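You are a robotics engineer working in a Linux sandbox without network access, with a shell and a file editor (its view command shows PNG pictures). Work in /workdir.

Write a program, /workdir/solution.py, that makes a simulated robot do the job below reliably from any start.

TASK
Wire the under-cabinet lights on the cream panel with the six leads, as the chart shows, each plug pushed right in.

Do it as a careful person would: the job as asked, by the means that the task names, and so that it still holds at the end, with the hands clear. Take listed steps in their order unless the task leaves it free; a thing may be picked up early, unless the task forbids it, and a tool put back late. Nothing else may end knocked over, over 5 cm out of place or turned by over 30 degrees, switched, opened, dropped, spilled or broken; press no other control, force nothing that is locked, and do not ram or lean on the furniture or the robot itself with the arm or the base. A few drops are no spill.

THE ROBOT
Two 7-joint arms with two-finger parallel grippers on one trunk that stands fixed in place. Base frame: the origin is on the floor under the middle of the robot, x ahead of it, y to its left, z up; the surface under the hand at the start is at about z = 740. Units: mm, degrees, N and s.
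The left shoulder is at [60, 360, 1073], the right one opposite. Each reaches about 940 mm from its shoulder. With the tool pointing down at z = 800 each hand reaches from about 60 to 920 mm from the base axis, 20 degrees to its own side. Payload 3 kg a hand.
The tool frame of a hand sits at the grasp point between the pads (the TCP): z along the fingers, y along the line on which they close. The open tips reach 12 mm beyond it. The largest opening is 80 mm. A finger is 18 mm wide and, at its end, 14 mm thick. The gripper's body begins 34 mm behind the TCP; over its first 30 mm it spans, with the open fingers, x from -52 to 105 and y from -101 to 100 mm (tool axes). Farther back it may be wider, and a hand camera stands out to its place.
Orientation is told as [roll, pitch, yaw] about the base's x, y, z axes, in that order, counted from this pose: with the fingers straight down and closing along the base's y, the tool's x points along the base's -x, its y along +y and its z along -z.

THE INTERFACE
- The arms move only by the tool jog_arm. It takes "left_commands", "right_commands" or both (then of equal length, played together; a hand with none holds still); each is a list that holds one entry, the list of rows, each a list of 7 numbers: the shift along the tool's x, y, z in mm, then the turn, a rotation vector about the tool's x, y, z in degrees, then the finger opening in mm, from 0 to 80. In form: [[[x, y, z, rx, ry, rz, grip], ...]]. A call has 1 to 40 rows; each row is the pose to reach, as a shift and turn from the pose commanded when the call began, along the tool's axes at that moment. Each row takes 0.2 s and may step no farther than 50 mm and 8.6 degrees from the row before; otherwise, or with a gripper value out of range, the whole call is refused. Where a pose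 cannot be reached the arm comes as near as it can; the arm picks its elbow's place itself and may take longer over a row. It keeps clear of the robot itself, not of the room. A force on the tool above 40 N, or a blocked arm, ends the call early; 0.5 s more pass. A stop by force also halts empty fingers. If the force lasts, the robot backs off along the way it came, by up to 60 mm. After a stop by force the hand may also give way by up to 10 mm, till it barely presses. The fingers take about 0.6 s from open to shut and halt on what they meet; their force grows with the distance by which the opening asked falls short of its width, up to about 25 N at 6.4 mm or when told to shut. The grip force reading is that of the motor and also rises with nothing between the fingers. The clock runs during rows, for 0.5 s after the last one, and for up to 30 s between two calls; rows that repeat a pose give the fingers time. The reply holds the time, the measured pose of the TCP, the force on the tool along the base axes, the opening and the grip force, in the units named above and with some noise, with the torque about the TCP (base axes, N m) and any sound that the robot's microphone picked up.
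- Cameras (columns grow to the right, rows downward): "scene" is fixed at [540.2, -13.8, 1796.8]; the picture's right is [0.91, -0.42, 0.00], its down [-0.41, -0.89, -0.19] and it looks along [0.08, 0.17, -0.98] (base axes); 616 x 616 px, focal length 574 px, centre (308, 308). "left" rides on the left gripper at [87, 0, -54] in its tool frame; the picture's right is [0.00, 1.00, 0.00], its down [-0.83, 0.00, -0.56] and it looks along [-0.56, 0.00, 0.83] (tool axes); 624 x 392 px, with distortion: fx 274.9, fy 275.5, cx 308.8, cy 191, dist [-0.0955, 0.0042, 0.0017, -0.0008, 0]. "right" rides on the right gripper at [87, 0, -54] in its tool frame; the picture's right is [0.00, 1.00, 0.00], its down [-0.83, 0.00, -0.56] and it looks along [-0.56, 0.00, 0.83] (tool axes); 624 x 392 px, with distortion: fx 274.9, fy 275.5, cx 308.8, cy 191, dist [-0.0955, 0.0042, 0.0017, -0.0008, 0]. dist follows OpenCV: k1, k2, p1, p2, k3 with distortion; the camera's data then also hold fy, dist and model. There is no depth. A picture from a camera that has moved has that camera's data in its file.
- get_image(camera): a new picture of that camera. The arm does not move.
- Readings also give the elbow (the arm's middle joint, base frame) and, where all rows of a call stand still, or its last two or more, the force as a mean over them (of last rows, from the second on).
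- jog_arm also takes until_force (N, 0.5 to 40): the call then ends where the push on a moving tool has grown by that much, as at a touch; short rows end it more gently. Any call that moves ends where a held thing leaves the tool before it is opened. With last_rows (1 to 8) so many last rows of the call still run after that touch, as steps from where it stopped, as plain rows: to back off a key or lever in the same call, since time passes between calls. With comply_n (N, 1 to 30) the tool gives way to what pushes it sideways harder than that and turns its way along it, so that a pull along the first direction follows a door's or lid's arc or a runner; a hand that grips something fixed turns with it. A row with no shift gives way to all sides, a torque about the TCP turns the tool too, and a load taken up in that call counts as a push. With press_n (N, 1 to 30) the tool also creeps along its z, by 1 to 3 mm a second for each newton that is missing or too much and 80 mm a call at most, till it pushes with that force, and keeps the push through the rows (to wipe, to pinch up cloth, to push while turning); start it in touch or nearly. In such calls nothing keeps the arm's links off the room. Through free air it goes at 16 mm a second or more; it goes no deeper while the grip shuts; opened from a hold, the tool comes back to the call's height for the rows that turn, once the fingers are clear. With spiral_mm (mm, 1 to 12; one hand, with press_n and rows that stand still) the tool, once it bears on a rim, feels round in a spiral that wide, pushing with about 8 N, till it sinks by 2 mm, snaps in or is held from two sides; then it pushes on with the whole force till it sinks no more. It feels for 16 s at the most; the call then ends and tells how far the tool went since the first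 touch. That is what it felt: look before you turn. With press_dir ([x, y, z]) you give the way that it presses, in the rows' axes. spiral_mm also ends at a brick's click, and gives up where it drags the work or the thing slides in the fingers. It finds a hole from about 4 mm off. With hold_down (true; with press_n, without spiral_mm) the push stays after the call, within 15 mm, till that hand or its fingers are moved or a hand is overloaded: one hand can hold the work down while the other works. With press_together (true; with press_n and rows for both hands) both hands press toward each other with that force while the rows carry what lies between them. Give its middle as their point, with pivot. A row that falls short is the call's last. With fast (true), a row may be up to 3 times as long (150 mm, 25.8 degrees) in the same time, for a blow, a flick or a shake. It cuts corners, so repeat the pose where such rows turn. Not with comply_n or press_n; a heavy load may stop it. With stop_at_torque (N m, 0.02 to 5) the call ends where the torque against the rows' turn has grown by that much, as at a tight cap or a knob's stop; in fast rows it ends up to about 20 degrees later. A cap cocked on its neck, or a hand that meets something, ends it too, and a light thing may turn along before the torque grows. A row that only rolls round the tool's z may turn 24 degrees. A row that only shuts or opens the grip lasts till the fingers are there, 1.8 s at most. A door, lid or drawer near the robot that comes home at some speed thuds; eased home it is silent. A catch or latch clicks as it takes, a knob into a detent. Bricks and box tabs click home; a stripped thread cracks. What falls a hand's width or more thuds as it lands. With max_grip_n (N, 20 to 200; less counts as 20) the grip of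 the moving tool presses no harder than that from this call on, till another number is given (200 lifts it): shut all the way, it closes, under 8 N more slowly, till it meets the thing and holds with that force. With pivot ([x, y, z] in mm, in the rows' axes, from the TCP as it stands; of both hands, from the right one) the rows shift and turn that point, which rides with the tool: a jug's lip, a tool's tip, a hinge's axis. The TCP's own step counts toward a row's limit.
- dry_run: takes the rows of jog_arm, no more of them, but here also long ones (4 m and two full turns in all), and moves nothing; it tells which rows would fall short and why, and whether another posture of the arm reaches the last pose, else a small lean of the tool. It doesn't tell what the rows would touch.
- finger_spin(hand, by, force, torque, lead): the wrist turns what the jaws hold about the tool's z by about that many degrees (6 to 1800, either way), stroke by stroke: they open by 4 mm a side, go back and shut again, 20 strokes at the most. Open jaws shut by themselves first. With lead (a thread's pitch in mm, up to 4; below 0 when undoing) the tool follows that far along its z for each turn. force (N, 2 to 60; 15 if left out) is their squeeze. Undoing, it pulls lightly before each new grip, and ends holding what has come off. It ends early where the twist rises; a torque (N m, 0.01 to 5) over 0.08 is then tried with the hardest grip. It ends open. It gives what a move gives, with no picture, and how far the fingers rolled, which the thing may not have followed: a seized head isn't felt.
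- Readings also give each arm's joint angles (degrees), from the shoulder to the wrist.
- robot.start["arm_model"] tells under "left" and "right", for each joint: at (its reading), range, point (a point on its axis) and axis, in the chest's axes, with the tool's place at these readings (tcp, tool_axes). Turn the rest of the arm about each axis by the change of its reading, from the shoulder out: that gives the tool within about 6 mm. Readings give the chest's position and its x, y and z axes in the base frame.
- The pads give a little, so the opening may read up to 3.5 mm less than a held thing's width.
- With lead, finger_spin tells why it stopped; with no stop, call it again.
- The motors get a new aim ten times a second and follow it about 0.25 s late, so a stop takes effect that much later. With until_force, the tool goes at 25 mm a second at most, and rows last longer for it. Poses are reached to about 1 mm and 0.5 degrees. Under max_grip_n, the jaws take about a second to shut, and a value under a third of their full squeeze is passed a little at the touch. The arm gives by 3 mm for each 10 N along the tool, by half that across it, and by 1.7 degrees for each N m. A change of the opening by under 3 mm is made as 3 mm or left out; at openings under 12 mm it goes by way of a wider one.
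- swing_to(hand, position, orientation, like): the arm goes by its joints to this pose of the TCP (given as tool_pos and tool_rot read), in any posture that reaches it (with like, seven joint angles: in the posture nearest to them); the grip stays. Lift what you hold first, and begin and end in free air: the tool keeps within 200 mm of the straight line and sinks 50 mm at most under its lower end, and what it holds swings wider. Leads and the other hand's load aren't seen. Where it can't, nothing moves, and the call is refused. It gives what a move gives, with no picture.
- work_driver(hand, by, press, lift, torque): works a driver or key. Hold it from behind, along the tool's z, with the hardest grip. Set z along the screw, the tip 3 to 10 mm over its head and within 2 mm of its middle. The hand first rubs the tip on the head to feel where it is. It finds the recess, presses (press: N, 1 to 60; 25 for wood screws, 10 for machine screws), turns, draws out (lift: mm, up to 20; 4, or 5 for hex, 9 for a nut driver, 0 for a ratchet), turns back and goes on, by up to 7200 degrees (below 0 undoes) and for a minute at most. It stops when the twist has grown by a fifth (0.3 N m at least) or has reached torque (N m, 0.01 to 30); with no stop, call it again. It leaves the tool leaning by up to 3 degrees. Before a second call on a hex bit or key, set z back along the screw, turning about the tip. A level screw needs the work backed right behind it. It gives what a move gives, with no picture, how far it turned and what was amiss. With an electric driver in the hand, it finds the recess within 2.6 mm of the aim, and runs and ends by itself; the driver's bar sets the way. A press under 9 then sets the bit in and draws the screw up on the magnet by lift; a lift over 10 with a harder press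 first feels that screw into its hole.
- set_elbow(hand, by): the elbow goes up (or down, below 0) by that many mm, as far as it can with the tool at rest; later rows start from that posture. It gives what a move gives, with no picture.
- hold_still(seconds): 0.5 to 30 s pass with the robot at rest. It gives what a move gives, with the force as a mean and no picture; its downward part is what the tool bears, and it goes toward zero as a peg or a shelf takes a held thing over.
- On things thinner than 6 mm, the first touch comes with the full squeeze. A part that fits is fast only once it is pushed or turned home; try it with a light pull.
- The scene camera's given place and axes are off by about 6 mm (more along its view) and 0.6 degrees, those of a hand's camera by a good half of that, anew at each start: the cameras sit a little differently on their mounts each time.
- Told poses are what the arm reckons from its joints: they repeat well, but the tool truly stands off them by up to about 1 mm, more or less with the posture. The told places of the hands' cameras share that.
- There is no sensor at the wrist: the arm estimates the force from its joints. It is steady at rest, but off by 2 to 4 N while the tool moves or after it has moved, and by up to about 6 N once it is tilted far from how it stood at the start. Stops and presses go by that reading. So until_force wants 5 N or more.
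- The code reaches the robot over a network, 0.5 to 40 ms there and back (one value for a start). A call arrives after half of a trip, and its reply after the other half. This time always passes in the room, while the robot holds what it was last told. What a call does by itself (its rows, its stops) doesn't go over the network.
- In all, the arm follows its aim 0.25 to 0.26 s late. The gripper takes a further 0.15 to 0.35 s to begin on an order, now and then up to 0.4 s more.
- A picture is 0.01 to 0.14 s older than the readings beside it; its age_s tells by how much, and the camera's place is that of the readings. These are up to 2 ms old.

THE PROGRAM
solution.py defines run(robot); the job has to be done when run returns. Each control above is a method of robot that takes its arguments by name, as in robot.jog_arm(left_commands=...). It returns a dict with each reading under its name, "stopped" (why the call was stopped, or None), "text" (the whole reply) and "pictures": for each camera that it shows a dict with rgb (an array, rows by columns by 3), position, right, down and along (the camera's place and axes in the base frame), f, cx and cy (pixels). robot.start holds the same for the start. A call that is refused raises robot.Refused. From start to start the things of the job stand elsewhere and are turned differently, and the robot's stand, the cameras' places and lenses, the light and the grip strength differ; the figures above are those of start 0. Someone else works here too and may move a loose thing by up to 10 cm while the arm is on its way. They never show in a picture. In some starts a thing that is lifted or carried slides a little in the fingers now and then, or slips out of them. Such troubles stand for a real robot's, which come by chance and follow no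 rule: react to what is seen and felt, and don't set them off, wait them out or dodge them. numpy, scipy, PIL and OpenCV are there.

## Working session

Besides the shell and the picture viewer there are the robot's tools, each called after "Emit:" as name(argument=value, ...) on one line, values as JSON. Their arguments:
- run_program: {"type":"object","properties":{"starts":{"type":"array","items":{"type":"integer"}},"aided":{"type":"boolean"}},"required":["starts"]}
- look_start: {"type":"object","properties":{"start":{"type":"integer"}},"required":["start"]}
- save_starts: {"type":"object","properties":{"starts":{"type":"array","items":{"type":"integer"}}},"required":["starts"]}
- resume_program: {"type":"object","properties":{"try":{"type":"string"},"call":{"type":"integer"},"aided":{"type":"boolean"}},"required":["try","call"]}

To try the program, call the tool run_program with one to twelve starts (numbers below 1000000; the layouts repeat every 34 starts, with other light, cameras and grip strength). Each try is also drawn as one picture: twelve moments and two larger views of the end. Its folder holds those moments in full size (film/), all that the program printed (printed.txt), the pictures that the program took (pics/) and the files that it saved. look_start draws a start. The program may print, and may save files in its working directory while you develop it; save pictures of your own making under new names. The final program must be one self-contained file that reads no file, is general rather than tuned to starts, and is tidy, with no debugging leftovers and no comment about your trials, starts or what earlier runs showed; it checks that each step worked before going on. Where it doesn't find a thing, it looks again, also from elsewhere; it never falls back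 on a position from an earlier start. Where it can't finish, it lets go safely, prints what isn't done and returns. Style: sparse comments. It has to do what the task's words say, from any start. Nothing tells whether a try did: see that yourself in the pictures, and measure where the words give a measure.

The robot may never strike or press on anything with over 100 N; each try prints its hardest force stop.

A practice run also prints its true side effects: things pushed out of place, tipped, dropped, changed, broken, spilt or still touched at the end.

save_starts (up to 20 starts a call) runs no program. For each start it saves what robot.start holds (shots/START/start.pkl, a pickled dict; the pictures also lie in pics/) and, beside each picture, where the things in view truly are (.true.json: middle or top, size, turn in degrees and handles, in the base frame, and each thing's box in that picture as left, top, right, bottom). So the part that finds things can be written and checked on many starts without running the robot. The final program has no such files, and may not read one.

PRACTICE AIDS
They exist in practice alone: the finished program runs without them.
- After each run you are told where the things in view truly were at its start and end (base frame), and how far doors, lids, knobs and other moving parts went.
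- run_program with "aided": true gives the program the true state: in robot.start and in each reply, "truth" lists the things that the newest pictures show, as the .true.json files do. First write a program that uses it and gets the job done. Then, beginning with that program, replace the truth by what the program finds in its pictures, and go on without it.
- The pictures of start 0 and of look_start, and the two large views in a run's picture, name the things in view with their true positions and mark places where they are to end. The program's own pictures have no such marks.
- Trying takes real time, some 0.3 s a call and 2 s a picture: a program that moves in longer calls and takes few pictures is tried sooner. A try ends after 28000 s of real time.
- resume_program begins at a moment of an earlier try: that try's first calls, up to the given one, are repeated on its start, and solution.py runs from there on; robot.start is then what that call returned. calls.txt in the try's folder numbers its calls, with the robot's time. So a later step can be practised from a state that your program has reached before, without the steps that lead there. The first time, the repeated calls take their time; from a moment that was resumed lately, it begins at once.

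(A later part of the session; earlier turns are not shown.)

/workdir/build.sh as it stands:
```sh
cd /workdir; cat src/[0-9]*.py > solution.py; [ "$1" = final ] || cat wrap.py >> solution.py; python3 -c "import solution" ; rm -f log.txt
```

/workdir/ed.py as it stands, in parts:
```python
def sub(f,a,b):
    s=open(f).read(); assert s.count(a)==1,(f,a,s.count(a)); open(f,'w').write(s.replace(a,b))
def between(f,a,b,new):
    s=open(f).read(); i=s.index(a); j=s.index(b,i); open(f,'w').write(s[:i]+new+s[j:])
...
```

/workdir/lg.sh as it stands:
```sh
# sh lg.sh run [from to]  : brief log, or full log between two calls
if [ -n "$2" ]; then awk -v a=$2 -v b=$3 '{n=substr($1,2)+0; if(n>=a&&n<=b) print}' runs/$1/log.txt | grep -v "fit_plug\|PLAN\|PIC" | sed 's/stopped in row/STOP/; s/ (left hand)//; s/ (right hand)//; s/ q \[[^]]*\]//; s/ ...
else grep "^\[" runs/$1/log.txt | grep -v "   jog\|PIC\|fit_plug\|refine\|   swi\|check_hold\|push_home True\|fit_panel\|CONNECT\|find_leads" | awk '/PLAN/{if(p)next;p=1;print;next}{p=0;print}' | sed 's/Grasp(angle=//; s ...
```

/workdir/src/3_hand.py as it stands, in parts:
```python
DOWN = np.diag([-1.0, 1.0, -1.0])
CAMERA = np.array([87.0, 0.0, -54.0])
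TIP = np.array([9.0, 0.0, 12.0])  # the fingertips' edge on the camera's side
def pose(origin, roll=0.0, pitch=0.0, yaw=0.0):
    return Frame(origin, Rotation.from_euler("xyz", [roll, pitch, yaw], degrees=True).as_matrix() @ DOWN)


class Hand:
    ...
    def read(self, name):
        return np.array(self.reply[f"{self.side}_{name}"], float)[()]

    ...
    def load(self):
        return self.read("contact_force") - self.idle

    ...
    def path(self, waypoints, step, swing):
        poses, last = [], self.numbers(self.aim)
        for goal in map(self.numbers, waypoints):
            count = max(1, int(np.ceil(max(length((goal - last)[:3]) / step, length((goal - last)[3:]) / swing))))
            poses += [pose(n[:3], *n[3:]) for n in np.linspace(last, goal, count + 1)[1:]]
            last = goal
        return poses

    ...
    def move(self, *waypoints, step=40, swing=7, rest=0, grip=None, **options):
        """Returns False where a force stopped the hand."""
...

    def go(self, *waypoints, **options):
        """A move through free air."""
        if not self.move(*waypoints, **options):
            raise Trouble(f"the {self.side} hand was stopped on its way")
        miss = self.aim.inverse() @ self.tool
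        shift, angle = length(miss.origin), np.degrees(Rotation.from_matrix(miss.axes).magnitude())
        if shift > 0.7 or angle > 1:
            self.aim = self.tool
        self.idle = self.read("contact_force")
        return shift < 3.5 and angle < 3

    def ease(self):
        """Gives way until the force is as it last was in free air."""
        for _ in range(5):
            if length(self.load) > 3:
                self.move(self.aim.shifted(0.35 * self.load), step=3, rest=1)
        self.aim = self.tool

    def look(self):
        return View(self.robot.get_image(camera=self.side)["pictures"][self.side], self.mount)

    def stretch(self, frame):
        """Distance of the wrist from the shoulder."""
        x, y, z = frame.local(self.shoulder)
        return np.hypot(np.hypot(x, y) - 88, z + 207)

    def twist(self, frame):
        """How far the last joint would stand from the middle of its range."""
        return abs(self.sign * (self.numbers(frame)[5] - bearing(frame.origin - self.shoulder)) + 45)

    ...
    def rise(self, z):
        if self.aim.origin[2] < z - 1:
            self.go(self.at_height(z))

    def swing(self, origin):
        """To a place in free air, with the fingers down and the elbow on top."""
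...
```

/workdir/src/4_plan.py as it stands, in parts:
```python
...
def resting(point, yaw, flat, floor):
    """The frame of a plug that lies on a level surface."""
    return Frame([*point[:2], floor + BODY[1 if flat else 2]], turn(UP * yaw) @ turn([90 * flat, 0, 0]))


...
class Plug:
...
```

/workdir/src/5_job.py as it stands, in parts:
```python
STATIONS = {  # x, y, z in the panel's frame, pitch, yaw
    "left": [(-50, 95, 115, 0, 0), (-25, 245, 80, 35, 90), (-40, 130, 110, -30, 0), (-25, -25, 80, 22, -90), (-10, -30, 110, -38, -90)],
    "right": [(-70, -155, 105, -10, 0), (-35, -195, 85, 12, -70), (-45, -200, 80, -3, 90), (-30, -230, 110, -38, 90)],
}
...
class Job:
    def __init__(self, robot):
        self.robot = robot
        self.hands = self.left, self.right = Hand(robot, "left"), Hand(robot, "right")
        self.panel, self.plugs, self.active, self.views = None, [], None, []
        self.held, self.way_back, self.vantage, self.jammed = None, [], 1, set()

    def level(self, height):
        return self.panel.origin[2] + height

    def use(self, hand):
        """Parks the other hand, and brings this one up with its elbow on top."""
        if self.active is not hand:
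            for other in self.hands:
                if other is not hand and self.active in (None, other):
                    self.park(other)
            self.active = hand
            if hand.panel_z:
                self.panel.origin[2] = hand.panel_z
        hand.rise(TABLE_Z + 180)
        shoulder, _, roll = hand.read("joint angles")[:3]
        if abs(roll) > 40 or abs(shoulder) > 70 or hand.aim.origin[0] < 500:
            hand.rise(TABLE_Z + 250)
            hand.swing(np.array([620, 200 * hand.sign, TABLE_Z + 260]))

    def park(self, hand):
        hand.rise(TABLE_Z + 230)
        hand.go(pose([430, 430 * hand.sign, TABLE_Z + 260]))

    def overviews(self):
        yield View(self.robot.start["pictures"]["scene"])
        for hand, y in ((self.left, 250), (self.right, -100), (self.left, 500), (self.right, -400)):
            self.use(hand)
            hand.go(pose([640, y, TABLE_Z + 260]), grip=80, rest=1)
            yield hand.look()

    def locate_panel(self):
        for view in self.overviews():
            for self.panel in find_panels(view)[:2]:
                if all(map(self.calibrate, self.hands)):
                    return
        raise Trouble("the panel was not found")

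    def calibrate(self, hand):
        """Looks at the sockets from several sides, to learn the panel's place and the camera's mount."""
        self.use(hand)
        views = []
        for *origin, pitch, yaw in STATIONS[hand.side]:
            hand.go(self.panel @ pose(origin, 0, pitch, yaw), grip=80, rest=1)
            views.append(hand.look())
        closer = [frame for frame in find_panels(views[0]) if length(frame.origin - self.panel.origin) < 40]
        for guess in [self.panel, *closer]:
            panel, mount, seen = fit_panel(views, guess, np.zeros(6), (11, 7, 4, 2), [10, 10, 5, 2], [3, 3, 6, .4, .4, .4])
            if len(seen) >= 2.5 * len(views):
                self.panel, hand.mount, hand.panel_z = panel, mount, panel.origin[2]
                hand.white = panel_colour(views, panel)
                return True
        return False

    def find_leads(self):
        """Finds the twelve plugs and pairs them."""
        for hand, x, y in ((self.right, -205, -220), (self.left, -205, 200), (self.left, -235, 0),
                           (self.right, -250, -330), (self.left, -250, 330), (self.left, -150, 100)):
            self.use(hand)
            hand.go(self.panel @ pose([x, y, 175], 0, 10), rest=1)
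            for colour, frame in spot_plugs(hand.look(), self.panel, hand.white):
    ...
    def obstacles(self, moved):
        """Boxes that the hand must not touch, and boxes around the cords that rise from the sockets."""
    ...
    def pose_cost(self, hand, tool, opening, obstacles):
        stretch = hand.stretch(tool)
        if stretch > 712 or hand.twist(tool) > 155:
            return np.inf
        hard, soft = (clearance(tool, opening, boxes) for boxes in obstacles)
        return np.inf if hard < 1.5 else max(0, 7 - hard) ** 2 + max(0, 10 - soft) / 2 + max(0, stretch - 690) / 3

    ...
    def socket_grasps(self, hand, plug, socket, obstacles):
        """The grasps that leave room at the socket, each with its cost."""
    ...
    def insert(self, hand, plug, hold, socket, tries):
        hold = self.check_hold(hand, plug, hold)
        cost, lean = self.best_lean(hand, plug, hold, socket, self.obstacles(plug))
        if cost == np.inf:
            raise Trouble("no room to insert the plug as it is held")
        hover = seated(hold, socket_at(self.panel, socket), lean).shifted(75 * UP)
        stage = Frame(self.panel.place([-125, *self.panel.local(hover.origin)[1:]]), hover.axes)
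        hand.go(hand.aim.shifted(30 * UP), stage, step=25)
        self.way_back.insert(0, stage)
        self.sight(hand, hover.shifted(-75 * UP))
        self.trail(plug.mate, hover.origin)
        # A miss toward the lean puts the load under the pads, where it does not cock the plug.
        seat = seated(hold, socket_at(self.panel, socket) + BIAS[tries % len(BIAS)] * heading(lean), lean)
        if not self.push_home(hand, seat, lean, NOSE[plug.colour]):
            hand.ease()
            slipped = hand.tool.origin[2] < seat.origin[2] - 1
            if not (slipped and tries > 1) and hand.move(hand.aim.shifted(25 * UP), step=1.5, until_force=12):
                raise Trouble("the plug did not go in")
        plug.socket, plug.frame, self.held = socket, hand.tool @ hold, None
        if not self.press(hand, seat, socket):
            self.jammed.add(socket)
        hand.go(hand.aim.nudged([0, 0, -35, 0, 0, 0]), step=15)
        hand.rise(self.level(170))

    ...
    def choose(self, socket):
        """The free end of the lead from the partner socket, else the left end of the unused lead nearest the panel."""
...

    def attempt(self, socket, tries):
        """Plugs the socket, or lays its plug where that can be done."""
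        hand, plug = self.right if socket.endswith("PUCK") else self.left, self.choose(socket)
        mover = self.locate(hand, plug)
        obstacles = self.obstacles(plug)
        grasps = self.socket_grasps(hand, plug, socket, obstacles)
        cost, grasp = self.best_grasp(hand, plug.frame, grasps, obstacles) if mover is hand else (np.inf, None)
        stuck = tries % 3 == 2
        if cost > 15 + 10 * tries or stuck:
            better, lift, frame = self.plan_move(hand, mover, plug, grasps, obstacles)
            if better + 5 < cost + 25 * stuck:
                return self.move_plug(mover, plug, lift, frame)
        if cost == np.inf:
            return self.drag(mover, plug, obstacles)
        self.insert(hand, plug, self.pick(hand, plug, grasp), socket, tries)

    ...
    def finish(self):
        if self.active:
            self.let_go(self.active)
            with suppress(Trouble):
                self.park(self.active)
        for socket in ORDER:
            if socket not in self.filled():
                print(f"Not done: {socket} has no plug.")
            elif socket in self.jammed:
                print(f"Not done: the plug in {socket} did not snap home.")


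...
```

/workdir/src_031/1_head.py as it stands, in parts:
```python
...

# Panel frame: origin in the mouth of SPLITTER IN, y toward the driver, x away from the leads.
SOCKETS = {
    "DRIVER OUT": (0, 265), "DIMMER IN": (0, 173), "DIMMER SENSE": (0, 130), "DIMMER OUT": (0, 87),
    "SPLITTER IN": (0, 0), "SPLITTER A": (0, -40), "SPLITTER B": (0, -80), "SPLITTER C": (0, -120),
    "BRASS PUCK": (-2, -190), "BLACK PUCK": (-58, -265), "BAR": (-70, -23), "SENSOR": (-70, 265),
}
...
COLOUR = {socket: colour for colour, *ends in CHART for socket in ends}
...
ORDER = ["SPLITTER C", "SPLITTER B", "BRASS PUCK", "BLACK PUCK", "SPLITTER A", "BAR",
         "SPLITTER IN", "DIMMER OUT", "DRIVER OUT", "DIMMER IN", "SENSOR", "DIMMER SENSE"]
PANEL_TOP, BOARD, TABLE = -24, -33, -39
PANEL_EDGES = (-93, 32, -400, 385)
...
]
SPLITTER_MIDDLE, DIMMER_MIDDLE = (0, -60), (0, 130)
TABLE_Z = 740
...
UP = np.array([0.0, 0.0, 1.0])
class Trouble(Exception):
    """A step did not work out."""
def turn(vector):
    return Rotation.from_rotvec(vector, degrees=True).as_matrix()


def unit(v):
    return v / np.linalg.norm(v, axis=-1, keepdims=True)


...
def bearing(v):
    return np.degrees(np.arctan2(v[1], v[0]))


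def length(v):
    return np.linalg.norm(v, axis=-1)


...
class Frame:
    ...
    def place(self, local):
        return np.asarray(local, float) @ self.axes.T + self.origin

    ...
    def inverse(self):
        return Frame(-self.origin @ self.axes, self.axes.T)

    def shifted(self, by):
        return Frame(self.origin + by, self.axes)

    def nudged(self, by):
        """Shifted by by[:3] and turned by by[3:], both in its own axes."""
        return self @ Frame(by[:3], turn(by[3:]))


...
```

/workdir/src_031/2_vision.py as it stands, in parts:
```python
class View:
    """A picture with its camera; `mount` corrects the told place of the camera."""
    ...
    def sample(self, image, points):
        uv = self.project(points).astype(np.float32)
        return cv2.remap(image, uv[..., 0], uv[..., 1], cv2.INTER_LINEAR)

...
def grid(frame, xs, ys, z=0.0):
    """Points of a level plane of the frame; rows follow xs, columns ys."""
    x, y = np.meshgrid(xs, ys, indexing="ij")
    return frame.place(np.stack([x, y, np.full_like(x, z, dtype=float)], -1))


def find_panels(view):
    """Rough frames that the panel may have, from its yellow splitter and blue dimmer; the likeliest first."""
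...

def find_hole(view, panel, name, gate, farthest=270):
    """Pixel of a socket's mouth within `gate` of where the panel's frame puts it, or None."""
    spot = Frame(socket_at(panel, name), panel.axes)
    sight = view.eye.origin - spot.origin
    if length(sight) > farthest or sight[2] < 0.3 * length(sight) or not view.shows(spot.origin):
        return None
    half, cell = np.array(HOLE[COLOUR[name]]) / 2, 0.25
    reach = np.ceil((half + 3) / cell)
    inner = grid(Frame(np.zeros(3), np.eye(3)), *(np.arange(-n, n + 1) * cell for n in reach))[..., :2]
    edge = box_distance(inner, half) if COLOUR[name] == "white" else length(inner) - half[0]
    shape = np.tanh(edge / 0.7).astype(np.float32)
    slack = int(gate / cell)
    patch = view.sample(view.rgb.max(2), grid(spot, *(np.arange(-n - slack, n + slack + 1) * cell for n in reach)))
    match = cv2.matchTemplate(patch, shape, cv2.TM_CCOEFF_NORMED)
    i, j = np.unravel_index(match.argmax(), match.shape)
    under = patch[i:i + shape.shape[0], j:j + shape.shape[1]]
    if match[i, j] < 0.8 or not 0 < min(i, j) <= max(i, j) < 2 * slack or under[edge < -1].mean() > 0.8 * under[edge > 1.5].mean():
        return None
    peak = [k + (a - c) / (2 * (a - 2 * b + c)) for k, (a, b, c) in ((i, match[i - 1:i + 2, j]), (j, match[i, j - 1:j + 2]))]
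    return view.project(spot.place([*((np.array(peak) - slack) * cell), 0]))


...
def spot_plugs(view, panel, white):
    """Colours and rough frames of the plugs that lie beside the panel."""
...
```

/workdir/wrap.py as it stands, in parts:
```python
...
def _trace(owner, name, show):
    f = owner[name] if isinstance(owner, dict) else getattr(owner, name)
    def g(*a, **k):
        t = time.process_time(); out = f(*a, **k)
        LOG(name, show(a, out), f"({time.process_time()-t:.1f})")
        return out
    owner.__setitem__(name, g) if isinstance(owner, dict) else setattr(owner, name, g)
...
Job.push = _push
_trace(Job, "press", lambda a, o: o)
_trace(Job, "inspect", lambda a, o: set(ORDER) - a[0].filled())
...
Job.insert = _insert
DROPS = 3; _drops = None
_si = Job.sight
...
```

```bash
cd /workdir && cat > jumps.py <<'E'
import pickle,glob,numpy as np,sys
np.set_printoptions(suppress=True,precision=0,linewidth=200)
n=0;starts=set()
for f in sorted(glob.glob('runs/*/ev.pkl')):
    try: ev=pickle.load(open(f,'rb'))
    except Exception: continue
    last=None;ok=False
    for e in ev:
        if e[0]=='pic' and len(e)>4 and e[4]:
            ok=True
            cur=[(t['name'],np.array(t['centre']),t) for t in e[4] if 'plug' in t['name']]
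            tools=[np.array(e[3][s+'_tool_pos']) for s in ('left','right')]
            if last is not None and [c[0] for c in cur]==[c[0] for c in last[0]]:
                mv=[(a[0],b[1],a[1]-b[1]) for a,b in zip(cur,last[0]) if np.linalg.norm((a[1]-b[1])[:2])>12]
                low=min(t[2] for t in tools+last[2])
                if len(mv)>3 or (mv and low>890 and e[1]-last[1]<8): print(f[5:-7],last[1],e[1],len(mv),mv[:2])
            last=(cur,e[1],tools)
    if ok: n+=1; starts.add(f.split('start')[1].split('/')[0])
print(n,len(starts))
E
python3 jumps.py | cut -c1-220 | tail -50
```

```text
025_start18 187 190 4 [('white lamp plug', array([570.,  80., 794.]), array([245.,  17.,  72.])), ('white lamp plug', array([816.,  56., 791.]), array([-165., -139.,  -34.]))]
025_start18 250 252 3 [('white lamp plug', array([745., 113., 791.]), array([ 70., -57.,   0.])), ('white lamp plug', array([815.,  56., 791.]), array([  -2., -110.,    0.]))]
025_start18 259 263 5 [('red supply plug', array([622., 510., 794.]), array([ 193., -375.,   71.])), ('red supply plug', array([622., 181., 754.]), array([ 21., -52.,   0.]))]
025_start18 288 291 4 [('red supply plug', array([634., 132., 792.]), array([183.,  87.,  73.])), ('white lamp plug', array([815.,  56., 791.]), array([-70.,  56.,   0.]))]
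025_start18 307 309 3 [('white lamp plug', array([744., 112., 791.]), array([ 70., -56.,   0.])), ('white lamp plug', array([814.,  56., 791.]), array([  -1., -111.,    0.]))]
025_start18 316 319 5 [('red supply plug', array([569., 511., 794.]), array([ 246., -112.,   71.])), ('red supply plug', array([569., 182., 754.]), array([66., 55.,  4.]))]
025_start18 365 377 4 [('grey sensor plug', array([670., 512., 754.]), array([-78., -17.,   0.])), ('white lamp plug', array([814.,  57., 791.]), array([-71.,  56.,   0.]))]
025_start18 377 379 3 [('white lamp plug', array([743., 113., 791.]), array([ 71., -56.,   0.])), ('white lamp plug', array([814.,  57., 791.]), array([  -2., -111.,    0.]))]
025_start18 386 389 4 [('grey sensor plug', array([592., 495., 793.]), array([151., -95.,  69.])), ('white lamp plug', array([814.,  57., 791.]), array([-71.,  56.,   0.]))]
025_start18 420 422 3 [('white lamp plug', array([744., 112., 791.]), array([ 70., -56.,   0.])), ('white lamp plug', array([814.,  56., 791.]), array([  -1., -111.,    0.]))]
025_start18 429 432 4 [('grey sensor plug', array([604., 183., 794.]), array([208.,  83.,  69.])), ('white lamp plug', array([744., 112., 791.]), array([ 70., -56.,   0.]))]
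031_start26 229 232 4 [('white lamp plug', array([569.,  80., 794.]), array([250.,  14.,  72.])), ('white lamp plug', array([816.,  56., 791.]), array([-162., -140.,  -34.]))]
031_start26 311 313 3 [('white lamp plug', array([748., 112., 791.]), array([ 69., -56.,   0.])), ('white lamp plug', array([817.,  56., 791.]), array([  -2., -111.,    0.]))]
031_start26 320 324 5 [('red supply plug', array([621., 511., 794.]), array([ 195., -374.,   72.])), ('red supply plug', array([623., 182., 754.]), array([ 36., -48.,   0.]))]
031_start26 375 378 4 [('red supply plug', array([584.,  61., 793.]), array([234., 160.,  73.])), ('white lamp plug', array([817.,  54., 791.]), array([-70.,  56.,   0.]))]
031_start26 404 406 3 [('white lamp plug', array([747., 110., 791.]), array([ 70., -56.,   0.])), ('white lamp plug', array([817.,  54., 791.]), array([  -2., -110.,    0.]))]
031_start26 413 416 5 [('red supply plug', array([570., 511., 794.]), array([ 247., -112.,   71.])), ('red supply plug', array([571., 182., 754.]), array([69., 56.,  4.]))]
031_start26 448 451 4 [('red supply plug', array([637., 237., 794.]), array([180.,  70.,  72.])), ('white lamp plug', array([747., 110., 791.]), array([ 70., -55.,   0.]))]
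031_start26 478 480 3 [('white lamp plug', array([748., 110., 791.]), array([ 70., -56.,   0.])), ('white lamp plug', array([818.,  54., 791.]), array([  -2., -111.,    0.]))]
031_start26 482 494 4 [('grey sensor plug', array([674., 513., 754.]), array([-82., -23.,   0.])), ('white lamp plug', array([818.,  54., 791.]), array([-70.,  56.,   0.]))]
031_start26 494 496 3 [('white lamp plug', array([748., 110., 791.]), array([ 70., -56.,   0.])), ('white lamp plug', array([818.,  54., 791.]), array([  -2., -111.,    0.]))]
031_start26 503 506 4 [('grey sensor plug', array([591., 490., 795.]), array([155., -91.,  68.])), ('white lamp plug', array([818.,  54., 791.]), array([-70.,  56.,   0.]))]
031_start26 540 543 4 [('grey sensor plug', array([677., 152., 794.]), array([139., 110.,  69.])), ('white lamp plug', array([748., 111., 791.]), array([ 71., -56.,   0.]))]
031_start30 225 228 4 [('white lamp plug', array([569.,  81., 794.]), array([246.,  15.,  72.])), ('white lamp plug', array([815.,  55., 791.]), array([-166., -142.,  -34.]))]
031_start30 306 308 3 [('white lamp plug', array([745., 111., 791.]), array([ 69., -56.,   0.])), ('white lamp plug', array([814.,  55., 791.]), array([  -2., -111.,    0.]))]
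031_start30 315 319 5 [('red supply plug', array([622., 511., 794.]), array([ 194., -377.,   73.])), ('red supply plug', array([621., 182., 754.]), array([ 26., -51.,   1.]))]
031_start30 362 365 4 [('red supply plug', array([641., 132., 793.]), array([178.,  88.,  73.])), ('white lamp plug', array([815.,  55., 791.]), array([-70.,  56.,   0.]))]
031_start30 401 404 5 [('red supply plug', array([571., 511., 794.]), array([ 245., -111.,   71.])), ('red supply plug', array([569., 183., 754.]), array([69., 55.,  4.]))]
031_start30 426 428 3 [('white lamp plug', array([745., 111., 791.]), array([ 70., -56.,   0.])), ('white lamp plug', array([815.,  55., 791.]), array([  -2., -111.,    0.]))]
031_start30 435 438 4 [('red supply plug', array([635., 236., 794.]), array([182.,  71.,  70.])), ('white lamp plug', array([745., 111., 791.]), array([ 70., -56.,   0.]))]
031_start30 479 481 3 [('white lamp plug', array([816.,  57., 791.]), array([-70.,  55.,   0.])), ('white lamp plug', array([813., -55., 791.]), array([  3., 112.,   0.]))]
031_start30 488 491 4 [('grey sensor plug', array([607., 499., 794.]), array([138., -99.,  69.])), ('white lamp plug', array([816.,  57., 791.]), array([-70.,  55.,   0.]))]
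031_start30 524 527 4 [('grey sensor plug', array([678., 179., 794.]), array([139.,  85.,  68.])), ('white lamp plug', array([746., 113., 791.]), array([ 70., -56.,   0.]))]
034_start117 143 149 10 [('red supply plug', array([569., 511., 754.]), array([-26., -78.,   0.])), ('red supply plug', array([569., 180., 754.]), array([-61., -77.,   0.]))]
034_start117 149 151 1 [('white lamp plug', array([594., -25., 759.]), array([14., -1., -7.]))]
034_start118 153 158 3 [('white lamp plug', array([ 568., -250.,  754.]), array([245., 305.,  37.])), ('white lamp plug', array([813.,  55., 791.]), array([  -8., -152.,  -13.]))]
034_start118 160 165 3 [('white lamp plug', array([813.,  55., 791.]), array([-245., -305.,  -37.])), ('white lamp plug', array([805., -97., 778.]), array([  8., 152.,  13.]))]
034_start118 167 170 3 [('white lamp plug', array([ 568., -250.,  754.]), array([245., 305.,  37.])), ('white lamp plug', array([813.,  55., 791.]), array([  -8., -152.,  -13.]))]
034_start118 172 175 3 [('white lamp plug', array([813.,  55., 791.]), array([-245., -305.,  -37.])), ('white lamp plug', array([805., -97., 778.]), array([  8., 152.,  13.]))]
034_start118 177 180 3 [('white lamp plug', array([ 568., -250.,  754.]), array([245., 305.,  37.])), ('white lamp plug', array([813.,  55., 791.]), array([  -8., -152.,  -13.]))]
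034_start118 187 189 3 [('white lamp plug', array([813.,  55., 791.]), array([-245., -305.,  -37.])), ('white lamp plug', array([805., -97., 778.]), array([  8., 152.,  13.]))]
034_start118 191 194 3 [('white lamp plug', array([ 568., -250.,  754.]), array([245., 305.,  37.])), ('white lamp plug', array([813.,  55., 791.]), array([  -8., -152.,  -13.]))]
034_start118 196 199 3 [('white lamp plug', array([813.,  55., 791.]), array([-245., -305.,  -37.])), ('white lamp plug', array([805., -97., 778.]), array([  8., 152.,  13.]))]
034_start118 201 204 3 [('white lamp plug', array([ 568., -250.,  754.]), array([245., 305.,  37.])), ('white lamp plug', array([813.,  55., 791.]), array([  -8., -152.,  -13.]))]
034_start118 218 223 3 [('white lamp plug', array([813.,  55., 791.]), array([-245., -305.,  -37.])), ('white lamp plug', array([805., -97., 778.]), array([  8., 152.,  13.]))]
034_start118 225 228 3 [('white lamp plug', array([ 568., -250.,  754.]), array([245., 305.,  37.])), ('white lamp plug', array([813.,  55., 791.]), array([  -8., -152.,  -13.]))]
034_start118 230 233 3 [('white lamp plug', array([813.,  55., 791.]), array([-245., -305.,  -37.])), ('white lamp plug', array([805., -97., 778.]), array([  8., 152.,  13.]))]
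034_start118 235 238 3 [('white lamp plug', array([ 568., -250.,  754.]), array([245., 305.,  37.])), ('white lamp plug', array([813.,  55., 791.]), array([  -8., -152.,  -13.]))]
034_start119 349 355 5 [('red supply plug', array([623., 511., 794.]), array([ 180., -371.,  -10.])), ('red supply plug', array([622., 183., 754.]), array([-19., -42.,   3.]))]
76 54
```

```bash
cd /workdir && cat ed.py; ls shots | tr '\n' ' '; grep -h "fit_panel" runs/03[13]*/log.txt | awk -F'] ' '{print $4}' | awk '{print $1}' | sort -n | uniq -c | tr '\n' ';'; cat > reach.py <<'E'
import pickle,sys,glob
exec(''.join(open(f).read() for f in sorted(glob.glob('src/[0-9]*.py'))))
class R: pass
r=R(); r.start=pickle.load(open(sorted(glob.glob('shots/*/start.pkl'))[0],'rb'))
job=Job(r); print(job.left.shoulder,job.right.shoulder)
for dx,dy,th in [(0,0,0),(0,50,0),(0,-100,0),(0,150,0),(-45,-78,-6),(-100,0,0),(40,0,0),(70,0,0),(70,-70,10),(70,120,-10),(100,0,0)]:
    job.panel=Frame([815+dx,135+dy,779],turn(UP*th)); job.plugs=[]; out=[]
    for s in ORDER:
        p=Plug(COLOUR[s],resting(job.panel.place([-200,0,0]),90,False,746)); p.mate=Plug(COLOUR[s],resting(job.panel.place([-150,SOCKETS[s][1]-200,0]),90,False,746))
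        ob=job.obstacles(p); c=[]
        for h in job.hands:
            g=job.socket_grasps(h,p,s,ob); c.append(f'{g[0][0]:.0f}' if g else '-')
        out.append('/'.join(c).rjust(6)); p.socket=s; job.plugs.append(p)
    print(f'{dx:4} {dy:4} {th:3}',*out)
print(' '*13,*[s.replace('SPLITTER','S').replace('DIMMER','D').replace('DRIVER','Dr')[:6].rjust(6) for s in ORDER])
E
time python3 reach.py
```

```text
def sub(f,a,b):
    s=open(f).read(); assert s.count(a)==1,(f,a,s.count(a)); open(f,'w').write(s.replace(a,b))
def between(f,a,b,new):
    s=open(f).read(); i=s.index(a); j=s.index(b,i); open(f,'w').write(s[:i]+new+s[j:])
J='/workdir/src/5_job.py'; H='/workdir/src/3_hand.py'; P='/workdir/src/4_plan.py'; V='/workdir/src/2_vision.py'; K='/workdir/src/1_head.py'; W='/workdir/wrap.py'
0 1 10 11 12 13 14 15 16 17 18 19 2 20 21 22 23 24 25 26 27 28 29 3 30 31 32 33 34 35 36 37 38 39 4 5 6 7 8 9       1 0;     37 1;     82 2;     47 3;     52 4;     28 5;     47 6;      1 12;     11 13;      3 14;      5 15;      1 18;      3 19;      1 22;      3 23;      7 24;      9 25;      2 26;      1 27;      1 29;[  59.9  359.9 1073. ] [  59.9 -360.1 1073. ]
   0    0   0   13/-    2/-    -/5   15/4    7/-   1/17    7/-    1/-    1/-    5/-    1/-    8/-
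   0   50   0    9/-    1/-    -/9   10/4    7/-   1/36    7/-    1/-    1/-    5/-    1/-    8/-
   0 -100   0    -/5   -/22    -/4    -/4   -/23   1/17  11/14   1/19    1/-    5/-    1/-    8/-
   0  150   0    7/-    1/-    -/-   10/4    7/-    1/-    7/-    1/-    1/-    5/-    1/-    8/-
 -45  -78  -6    8/5   1/19    -/4   11/4   7/17   1/17   7/14   1/15    1/-    5/-    1/-    8/-
-100    0   0    7/5   1/19    -/4   10/4   7/17   1/17   0/14   0/15    0/-    5/-    1/-    8/-
  40    0   0    -/-    -/-    -/-    -/4    -/-    1/-   12/-    2/-    1/-    5/-    1/-    8/-
  70    0   0    -/-    -/-    -/-    -/5    -/-    1/-   12/-    2/-    2/-    5/-    1/-    8/-
  70  -70  10    -/-    -/-    -/-    -/-    -/-    1/-   12/-    2/-    1/-    5/-    1/-    8/-
  70  120 -10    -/-    -/-    -/-   13/4    -/-    3/-   12/-    2/-    5/-    5/-    2/-    8/-
 100    0   0    -/-    -/-    -/-    -/-    -/-    -/-   15/-    2/-    2/-    5/-    1/-    8/-
                 S C    S B BRASS  BLACK     S A    BAR   S IN  D OUT Dr OUT   D IN SENSOR D SENS
real	0m41.891s
user	0m41.003s
sys	0m0.149s
```

```bash
cd /workdir && cp -r src src_034 && python3 - <<'E'
from ed import *
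between(H,"    def go(self","    def ease",'''    def go(self, *waypoints, step=40, swing=7, **options):
        """A move through free air, with the elbow kept bent; tells whether the hand got there."""
        if not self.move(*map(self.drawn_in, self.path(waypoints, step, swing)), step=45, swing=8, **options):
            raise Trouble(f"the {self.side} hand was stopped on its way")
        if not self.is_at(self.aim, 0.7, 1):
            self.aim = self.tool
        self.idle = self.read("contact_force")
        return self.is_at(waypoints[-1], 3.5, 3)

    def is_at(self, frame, shift, angle):
        miss = frame.inverse() @ self.tool
        return length(miss.origin) < shift and Rotation.from_matrix(miss.axes).magnitude() < np.radians(angle)

''')
sub(H,'''    def twist(self''','''    def drawn_in(self, frame):
        """The frame, brought toward the shoulder until the arm reaches it."""
        inward = unit((self.shoulder - frame.origin) * [1, 1, 0])
        tries = (frame.shifted(by * inward) for by in range(500))
        return next((f for f in tries if self.stretch(f) < REACH + 2), frame)

    def twist(self''')
sub(H,'''CAMERA = np''','''REACH = 712  # from shoulder to wrist, a little short of the straight arm
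CAMERA = np''')
sub(J,"stretch > 712","stretch > REACH")
sub(J,'''        shoulder, _, roll = hand.read("joint angles")[:3]
        if abs(roll) > 40 or abs(shoulder) > 70 or hand.aim.origin[0] < 500:''','''        shoulder, _, roll, elbow = hand.read("joint angles")[:4]
        if abs(roll) > 40 or abs(shoulder) > 70 or elbow < 33 or hand.aim.origin[0] < 500:''')
between(J,"    def park(self","    def calibrate",'''    def park(self, hand):
        spot = np.array([430, 430 * hand.sign, TABLE_Z + 260])
        hand.rise(TABLE_Z + 230)
        if not hand.go(pose(spot)):
            hand.swing(spot)

    def scene(self):
        return View(self.robot.get_image(camera="scene")["pictures"]["scene"])

    def overviews(self):
        for hand in self.hands:
            self.park(hand)
        yield self.scene()
        for hand, y in ((self.left, 250), (self.right, -100), (self.left, 500), (self.right, -400)):
            self.use(hand)
            hand.go(pose([640, y, TABLE_Z + 260]), grip=80, rest=1)
            yield hand.look()

    def locate_panel(self):
        for view in self.overviews():
            for self.panel in find_panels(view)[:2]:
                self.tracker = Tracker(self.scene() if self.active else view, self.panel)
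                if all(map(self.calibrate, self.hands)):
                    return
        raise Trouble("the panel was not found")

    def board_moved(self):
        """Tells whether someone has moved the board, and takes all known places along with it."""
        motion = self.tracker.motion(self.scene())
        ends = self.panel.place([[0, y, 0] for y in PANEL_EDGES[2:]])
        if length(motion.place(ends) - ends).max() < PLAY:
            return False
        self.panel, self.way_back = motion @ self.panel, [motion @ frame for frame in self.way_back]
        for plug in self.plugs:
            plug.frame = motion @ plug.frame
        return True

    def steady(self, look):
        """Takes pictures, and takes them again if the board was moved meanwhile."""
        for _ in range(3):
            views = look()
            if not self.board_moved():
                break
        return views

''')
between(J,"    def calibrate","        closer = ",'''    def tour(self, hand, stations):
        """Pictures from places given in the panel's frame."""
        self.use(hand)
        views = []
        for *origin, pitch, yaw in stations:
            hand.go(self.panel @ pose(origin, 0, pitch, yaw), grip=80, rest=1)
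            views.append(hand.look())
        return views

    def calibrate(self, hand):
        """Looks at the sockets from several sides, to learn the panel's place and the camera's mount."""
        views = self.steady(lambda: self.tour(hand, STATIONS[hand.side]))
''')
sub(K,'''SPLITTER_MIDDLE, DIMMER_MIDDLE''','''PLAY = 10  # of the panel on its board
SPLITTER_MIDDLE, DIMMER_MIDDLE''')
sub(V,'''def find_hole(''','''class Tracker:
    """Follows the panel in the fixed camera's pictures by the directions of its edges."""
    CELL = 2

    def __init__(self, view, panel):
        self.frame = Frame(panel.origin.copy(), panel.axes)
        self.pattern = self.edges(view, self.frame, 0)

    def edges(self, view, frame, margin):
        xs, ys = (np.arange(low - 10 - margin, high + 10 + margin, self.CELL) for low, high in np.reshape(PANEL_EDGES, (2, 2)))
        r, g, b = np.log(view.sample(view.rgb, grid(frame, xs, ys, PANEL_TOP / 2)) + 8).transpose(2, 0, 1)
        slopes = np.stack([s for image in (g, 2 * (b - r)) for s in np.gradient(cv2.GaussianBlur(image, (0, 0), 1))], -1)
        return (slopes / np.hypot(length(slopes), 0.03)[..., None]).astype(np.float32)

    def best_match(self, view, frame, margin, angles):
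        options = []
        for turned in (frame.nudged([0, 0, 0, 0, 0, angle]) for angle in angles):
            match = cv2.matchTemplate(self.edges(view, turned, margin), self.pattern, cv2.TM_CCORR) / (self.pattern ** 2).sum()
            shift = np.array(np.unravel_index(match.argmax(), match.shape)) * self.CELL - margin
            options.append((match.max(), turned.nudged([*shift, 0, 0, 0, 0])))
        return max(options, key=first)

    def motion(self, view):
        """How the panel has moved since the last picture."""
        before, still = self.frame, self.best_match(view, self.frame, 8, (-0.5, 0, 0.5))
        if still[0] < 0.5:
            rough = self.best_match(view, before, 140, np.arange(-30, 30.1, 1.5))[1]
            score, frame = self.best_match(view, rough, 8, np.arange(-1, 1.1, 0.25))
            if score > max(0.25, 1.3 * still[0]):
                still = score, frame
        if still[0] > 0.25:
            self.frame = still[1]
        return self.frame @ before.inverse()


def find_hole(''')
E
cat > trk.py <<'E'
import pickle,sys,glob,json,time
exec(''.join(open(f).read() for f in sorted(glob.glob('src/[0-9]*.py'))))
from PIL import Image
np.set_printoptions(suppress=True,precision=1)
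def load(f):
    j=json.load(open(f[:-4]+'.json')); j['rgb']=np.array(Image.open(f).convert('RGB')); return j
rng=np.random.default_rng(0)
for run in sorted(glob.glob('runs/'+sys.argv[1]+'*')):
    fs=sorted(glob.glob(run+'/pics/*scene.png'),key=lambda f:int(f.split('/')[-1].split('_')[0]))
    if len(fs)<2: continue
    v=View(load(fs[0])); P=find_panels(v)[0]; T=Tracker(v,P); out=[]
    for f in fs[1:]:
        w=View(load(f)); s0=T.best_match(w,P,8,(-.5,0,.5))
        T.frame=P.nudged([*rng.uniform(-90,90,2),0,0,0,rng.uniform(-15,15)]); s1=T.best_match(w,T.frame,8,(-.5,0,.5))[0]
        t=time.time(); T.motion(w); m=P.inverse()@T.frame
        out.append(f'{s0[0]:.2f}/{s1:.2f} {m.origin[:2]} {bearing(m.axes[:,0]):.1f} {time.time()-t:.1f}s')
    print(run[5:],' | '.join(out))
E
ls runs/034_start117/pics | head -4; cat runs/034_start117/pics/000_scene.json | head -c 600; python3 trk.py 034
```

```text
000_left.json
000_left.png
000_right.json
000_right.png
{"position": [504.6, 360.2, 1812.7], "right": [-0.6878, -0.7259, 0.0], "down": [-0.7176, 0.68, -0.1503], "along": [0.1091, -0.1034, -0.9886], "f": 512.9, "cx": 308.0, "cy": 308.0, "age_s": 0.096}034_start112 0.85/0.06 [ 0.8 -1.3] -0.0 1.2s | 0.55/0.01 [-0.6 -1. ] -0.1 1.2s | 0.55/0.06 [ 1.1 -0.6] 0.1 1.2s
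034_start113 0.83/0.02 [0.4 0.7] 0.1 1.2s | 0.54/0.01 [-0.8 -1.3] -0.1 1.2s | 0.62/0.04 [-0.7 -0.9] -0.0 1.1sTraceback (most recent call last):
  File "/workdir/trk.py", line 11, in <module>
    v=View(load(fs[0])); P=find_panels(v)[0]; T=Tracker(v,P); out=[]
                           ~~~~~~~~~~~~~~^^^
IndexError: list index out of range
```

```bash
cd /workdir && python3 - <<'E'
from ed import *
sub('trk.py',"P=find_panels(v)[0];","e=[e for e in pickle.load(open(run+'/ev.pkl','rb')) if e[0]=='panel'][1]; P=Frame(*e[2]);")
E
python3 trk.py 034; ls runs/*/pics/*scene.png | cut -d/ -f2 | uniq -c | awk '$1>4' | head
```

```text
034_start112 0.84/0.05 [ 0.8 -1.3] -0.0 1.5s | 0.54/0.02 [-0.6 -1. ] -0.1 1.4s | 0.55/0.05 [ 1.1 -0.6] 0.1 1.5s
034_start113 0.83/0.02 [0.4 0.7] 0.1 1.4s | 0.53/0.01 [-0.8 -1.3] -0.1 1.5s | 0.62/0.04 [-0.7 -0.9] -0.0 1.3s
034_start114 0.52/0.01 [ 0.1 -0.4] 0.1 1.2s
034_start115 0.75/0.06 [0.3 0.6] -0.1 1.4s
034_start116 0.64/0.01 [ 0.8 -0.9] -0.1 1.3s
034_start117 0.75/0.04 [-1.4  1.4] 0.0 1.5s | 0.06/0.02 [ -68. -103.] -5.7 1.6s
034_start118 0.70/0.05 [-2.1  0.4] -0.2 1.3s
034_start119 0.34/0.05 [0.9 0.1] 0.0 1.4s | 0.33/0.02 [0.5 1.2] 0.2 1.3s
      9 010_start1
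     10 010_start4
      9 010_start5
```

```bash
cd /workdir && python3 - <<'E'
from ed import *
between(V,"        before, still = self.frame","        return self.frame @ before",'''        before = self.frame
        for angles, needed in (([0], 0.4), (np.arange(-30, 31, 1.5), 0.2)):
            rough = self.best_match(view, before, 160, angles)[1]
            score, frame = self.best_match(view, rough, 10, np.arange(-1.5, 1.6, 0.25))
            if score > needed * (self.pattern ** 2).sum():
                self.frame = frame
                break
''')
sub(V,"cv2.TM_CCORR) / (self.pattern ** 2).sum()","cv2.TM_CCORR)")
between(J,"    def steady(self","    def calibrate",'''    def tour(self, hand, stations):
        """Pictures from places in the panel's frame, taken again if the board was moved meanwhile."""
        for _ in range(3):
            self.use(hand)
            hand.rise(self.level(stations[0][2]))
            views = []
            for *origin, pitch, yaw in stations:
                hand.go(self.panel @ pose(origin, 0, pitch, yaw), grip=80, rest=1)
                views.append(hand.look())
            if not self.board_moved():
                break
        return views

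''')
sub(J,"self.steady(lambda: self.tour(hand, STATIONS[hand.side]))","self.tour(hand, STATIONS[hand.side])")
sub(J,'''            self.use(hand)
            hand.go(self.panel @ pose([x, y, 175], 0, 10), rest=1)
            for colour, frame in spot_plugs(hand.look(), self.panel, hand.white):''','''            view, = self.tour(hand, [(x, y, 175, 10, 0)])
            for colour, frame in spot_plugs(view, self.panel, hand.white):''')
sub(J,'''            self.use(hand)
            hand.rise(self.level(200))
            hand.go(self.panel @ pose([-90, y, 200]), grip=80, rest=1)
            view = hand.look()
''','''            view, = self.tour(hand, [(-90, y, 200, 0, 0)])
''')
sub(J,'''            views.append(hand.look())
        return views

    def refine''','''            views.append(hand.look())
        if self.board_moved():
            raise Trouble("the board has been moved")
        return views

    def refine''')
sub(J,'''        self.way_back.insert(0, stage)
''','''        self.way_back.insert(0, stage)
        if self.board_moved():
            raise Trouble("the board has been moved")
''')
sub(J,"self.panel, self.plugs, self.active, self.views = None, [], None, []","self.panel, self.tracker, self.plugs, self.active, self.views = None, None, [], None, []")
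sub(J,'''            for other in self.hands:
                if other is not hand and self.active in (None, other):
                    self.park(other)
            self.active = hand''','''            if self.active:
                self.park(self.active)
            self.active = hand''')
sub(J,'''        hand, plug = self.right if socket.endswith("PUCK") else self.left, self.choose(socket)
''','''        plug = self.choose(socket)
        hand = self.hand_for(plug, socket)
''')
sub(J,'''    def attempt(self''','''    def hand_for(self, plug, socket):
        """The hand on the socket's side, unless only the other one has room there."""
        hands = self.hands[::-1] if socket.endswith("PUCK") else self.hands
        return next((hand for hand in hands if self.socket_grasps(hand, plug, socket, self.obstacles(plug))), hands[0])

    def attempt(self''')
sub(W,"DROPS = 3","DROPS = 0")
sub(W,'''_trace(Job, "press"''','''_trace(Job, "board_moved", lambda a, o: f"{o} {a[0].tracker.frame.origin} {bearing(a[0].tracker.frame.axes[:,0]):.2f}")
_trace(Job, "press"''')
sub('trk.py',"rng.uniform(-15,15)","rng.uniform(-1,1)*rng.choice([2,4,15])")
sub('trk.py',"out.append(f'{s0[0]:.2f}/{s1:.2f} ","out.append(f'")
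sub('trk.py',"for f in fs[1:]:","for f in fs[1:4]*2:")
E
sed -i 's/fit_panel\\|CONNECT/fit_panel\\|board_moved False\\|CONNECT/' lg.sh; python3 trk.py 034;  python3 trk.py 010; grep -h "fit_panel" runs/0[23]*/log.txt | awk '$NF!="" && /\] [12][0-9] /{print int($4 ? substr($4,2) : 0)}' | sort -n | uniq -c | tr '\n' ';'
```

```text
034_start112 [-0.1 -0.6] -0.3 0.2s | [ 0.9 -0.1] -0.1 0.2s | [-0.4 -1.6] 0.2 0.2s | [-0.1 -0.4] 0.0 1.8s | [-0.1 -1.2] -0.0 0.2s | [-0.2 -1.5] -0.0 1.7s
034_start113 [ 0.7 -0.6] 0.1 0.2s | [ 0.  -0.7] -0.2 1.9s | [-0.8 -0.7] 0.2 1.7s | [0.5 0.1] -0.0 0.2s | [-0.2 -1.7] 0.1 0.2s | [ 0.5 -0.9] -0.1 2.0s
034_start114 [1.2 0.9] -0.2 0.2s | [ 0.7 -0.2] 0.0 1.8s
034_start115 [-0.4  0. ] -0.1 1.6s | [0.5 0.5] -0.2 1.7s
034_start116 [ 0.5 -0.8] -0.1 1.8s | [ 0.4 -0.6] -0.1 0.2s
034_start117 [-1.  0.] -0.1 1.8s | [ -69.6 -102.9] -6.1 1.7s | [-1.4  1.1] 0.0 0.2s | [ -68.8 -103.4] -5.9 1.8s
034_start118 [-0.6  0.7] 0.1 0.2s | [-0.5  1.3] 0.1 1.6s
034_start119 [0.9 0.3] 0.1 1.6s | [0.2 0.3] 0.1 1.9s | [0.3 0.7] 0.2 1.7s | [ 1.5 -0.2] -0.1 1.9s
010_start1 [-0.1 -0.6] -0.3 0.2s | [ 0.9 -0.1] 0.2 0.2s | [ 1.5 -1.5] 0.2 0.2s | [-0.1 -0.4] 0.0 1.8s | [-0.2  0.7] -0.0 0.2s | [ 2.1 -0.4] -0.0 1.6s
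010_start4 [-1.3 -0.6] -0.2 0.2s | [ 0.  -0.7] -0.2 2.1s | [-0.8 -0.7] -0.1 1.8s | [-1.5  0.1] -0.3 0.2s | [-0.2  0.4] 0.1 0.2s | [-1.8 -1.5] -0.1 2.0s
010_start5 [1.2 1. ] 0.1 0.2s | [-1.3 -0.2] -0.2 1.8s | [-0.4  0. ] -0.1 1.7s | [0.5 0.5] 0.0 1.8s | [-1.5 -0.7] -0.1 1.6s | [ 0.4 -0.9] -0.1 0.2s
      1 811;     15 813;     36 814;     38 815;     17 816;      5 817;
```

```bash
cd /workdir && sh build.sh && python3 -c "import solution"
```

```text
(no output)
```

Emit:
run_program(starts=[116,117], aided=true)

```text
start 116: the program ran to its end; ended at 884 s after 598 calls; force stops 0; side effects: none; picture: runs/035_start116/film.png
truly, at the start (base frame, mm): red supply lead middle [570.0, 345.0, 749.0]; red supply plug middle [570.0, 511.0, 754.0], turned -75.0 degrees; red supply plug middle [570.0, 179.0, 754.0], turned -52.0 degrees; red supply lead middle [622.0, 345.0, 749.0]; red supply plug middle [622.0, 511.0, 754.0], turned -75.0 degrees; red supply plug middle [622.0, 179.0, 754.0], turned -53.0 degrees; grey sensor lead middle [674.0, 345.0, 749.0]; grey sensor plug middle [674.0, 513.0, 754.0], turned -79.0 degrees; grey sensor plug middle [674.0, 177.0, 754.0], turned -57.0 degrees; white lamp lead middle [570.0, -85.0, 749.0]; white lamp plug middle [570.0, 80.0, 754.0], turned -71.0 degrees; white lamp plug middle [570.0, -250.0, 754.0], turned -59.0 degrees; white lamp lead middle [622.0, -85.0, 749.0]; white lamp plug middle [622.0, 80.0, 754.0], turned -71.0 degrees; white lamp plug middle [622.0, -250.0, 754.0], turned -59.0 degrees; white lamp lead middle [674.0, -85.0, 749.0]
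truly, at the end (base frame, mm): red supply lead middle [829.0, 341.0, 877.0]; red supply plug middle [813.0, 399.0, 790.0], turned -60.0 degrees; red supply plug middle [814.0, 307.0, 790.0], turned -179.0 degrees; red supply lead middle [825.0, 153.0, 828.0]; red supply plug middle [814.0, 134.0, 790.0], turned 0.0 degrees; red supply plug middle [814.0, 222.0, 790.0], turned -104.0 degrees; grey sensor lead middle [791.0, 333.0, 873.0]; grey sensor plug middle [743.0, 399.0, 788.0], turned -60.0 degrees; grey sensor plug middle [814.0, 264.0, 788.0], turned -180.0 degrees; white lamp lead middle [774.0, 52.0, 849.0]; white lamp plug middle [814.0, 94.0, 791.0], turned -89.0 degrees; white lamp plug middle [744.0, 111.0, 791.0], turned 89.0 degrees; white lamp lead middle [820.0, -14.0, 876.0]; white lamp plug middle [815.0, 55.0, 791.0], turned -89.0 degrees; white lamp plug middle [813.0, -56.0, 791.0], turned -90.0 degrees; white lamp lead middle [788.0, -71.0, 869.0]

start 117: the program ran to its end; ended at 962 s after 657 calls; force stops 0; side effects: none; picture: runs/035_start117/film.png
truly, at the start (base frame, mm): red supply lead middle [570.0, 345.0, 749.0]; red supply plug middle [570.0, 511.0, 754.0], turned -75.0 degrees; red supply plug middle [570.0, 179.0, 754.0], turned -52.0 degrees; red supply lead middle [622.0, 345.0, 749.0]; red supply plug middle [622.0, 511.0, 754.0], turned -75.0 degrees; red supply plug middle [622.0, 179.0, 754.0], turned -53.0 degrees; grey sensor lead middle [674.0, 345.0, 749.0]; grey sensor plug middle [674.0, 513.0, 754.0], turned -79.0 degrees; grey sensor plug middle [674.0, 177.0, 754.0], turned -57.0 degrees; white lamp lead middle [570.0, -85.0, 749.0]; white lamp plug middle [570.0, 80.0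, 754.0], turned -71.0 degrees; white lamp plug middle [570.0, -250.0, 754.0], turned -59.0 degrees; white lamp lead middle [622.0, -85.0, 749.0]; white lamp plug middle [622.0, 80.0, 754.0], turned -71.0 degrees; white lamp plug middle [622.0, -250.0, 754.0], turned -59.0 degrees; white lamp lead middle [674.0, -85.0, 749.0]
truly, at the end (base frame, mm): red supply lead middle [831.0, 341.0, 877.0]; red supply plug middle [815.0, 400.0, 790.0], turned -59.0 degrees; red supply plug middle [815.0, 307.0, 791.0], turned -167.0 degrees; red supply lead middle [824.0, 161.0, 813.0]; red supply plug middle [815.0, 134.0, 790.0], turned 0.0 degrees; red supply plug middle [815.0, 222.0, 790.0], turned -105.0 degrees; grey sensor lead middle [790.0, 333.0, 874.0]; grey sensor plug middle [745.0, 400.0, 788.0], turned -74.0 degrees; grey sensor plug middle [815.0, 264.0, 788.0], turned 180.0 degrees; white lamp lead middle [774.0, 52.0, 847.0]; white lamp plug middle [815.0, 94.0, 791.0], turned -89.0 degrees; white lamp plug middle [745.0, 111.0, 791.0], turned 89.0 degrees; white lamp lead middle [824.0, -13.0, 875.0]; white lamp plug middle [815.0, 55.0, 791.0], turned -88.0 degrees; white lamp plug middle [813.0, -56.0, 791.0], turned -90.0 degrees; white lamp lead middle [789.0, -70.0, 869.0]
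```

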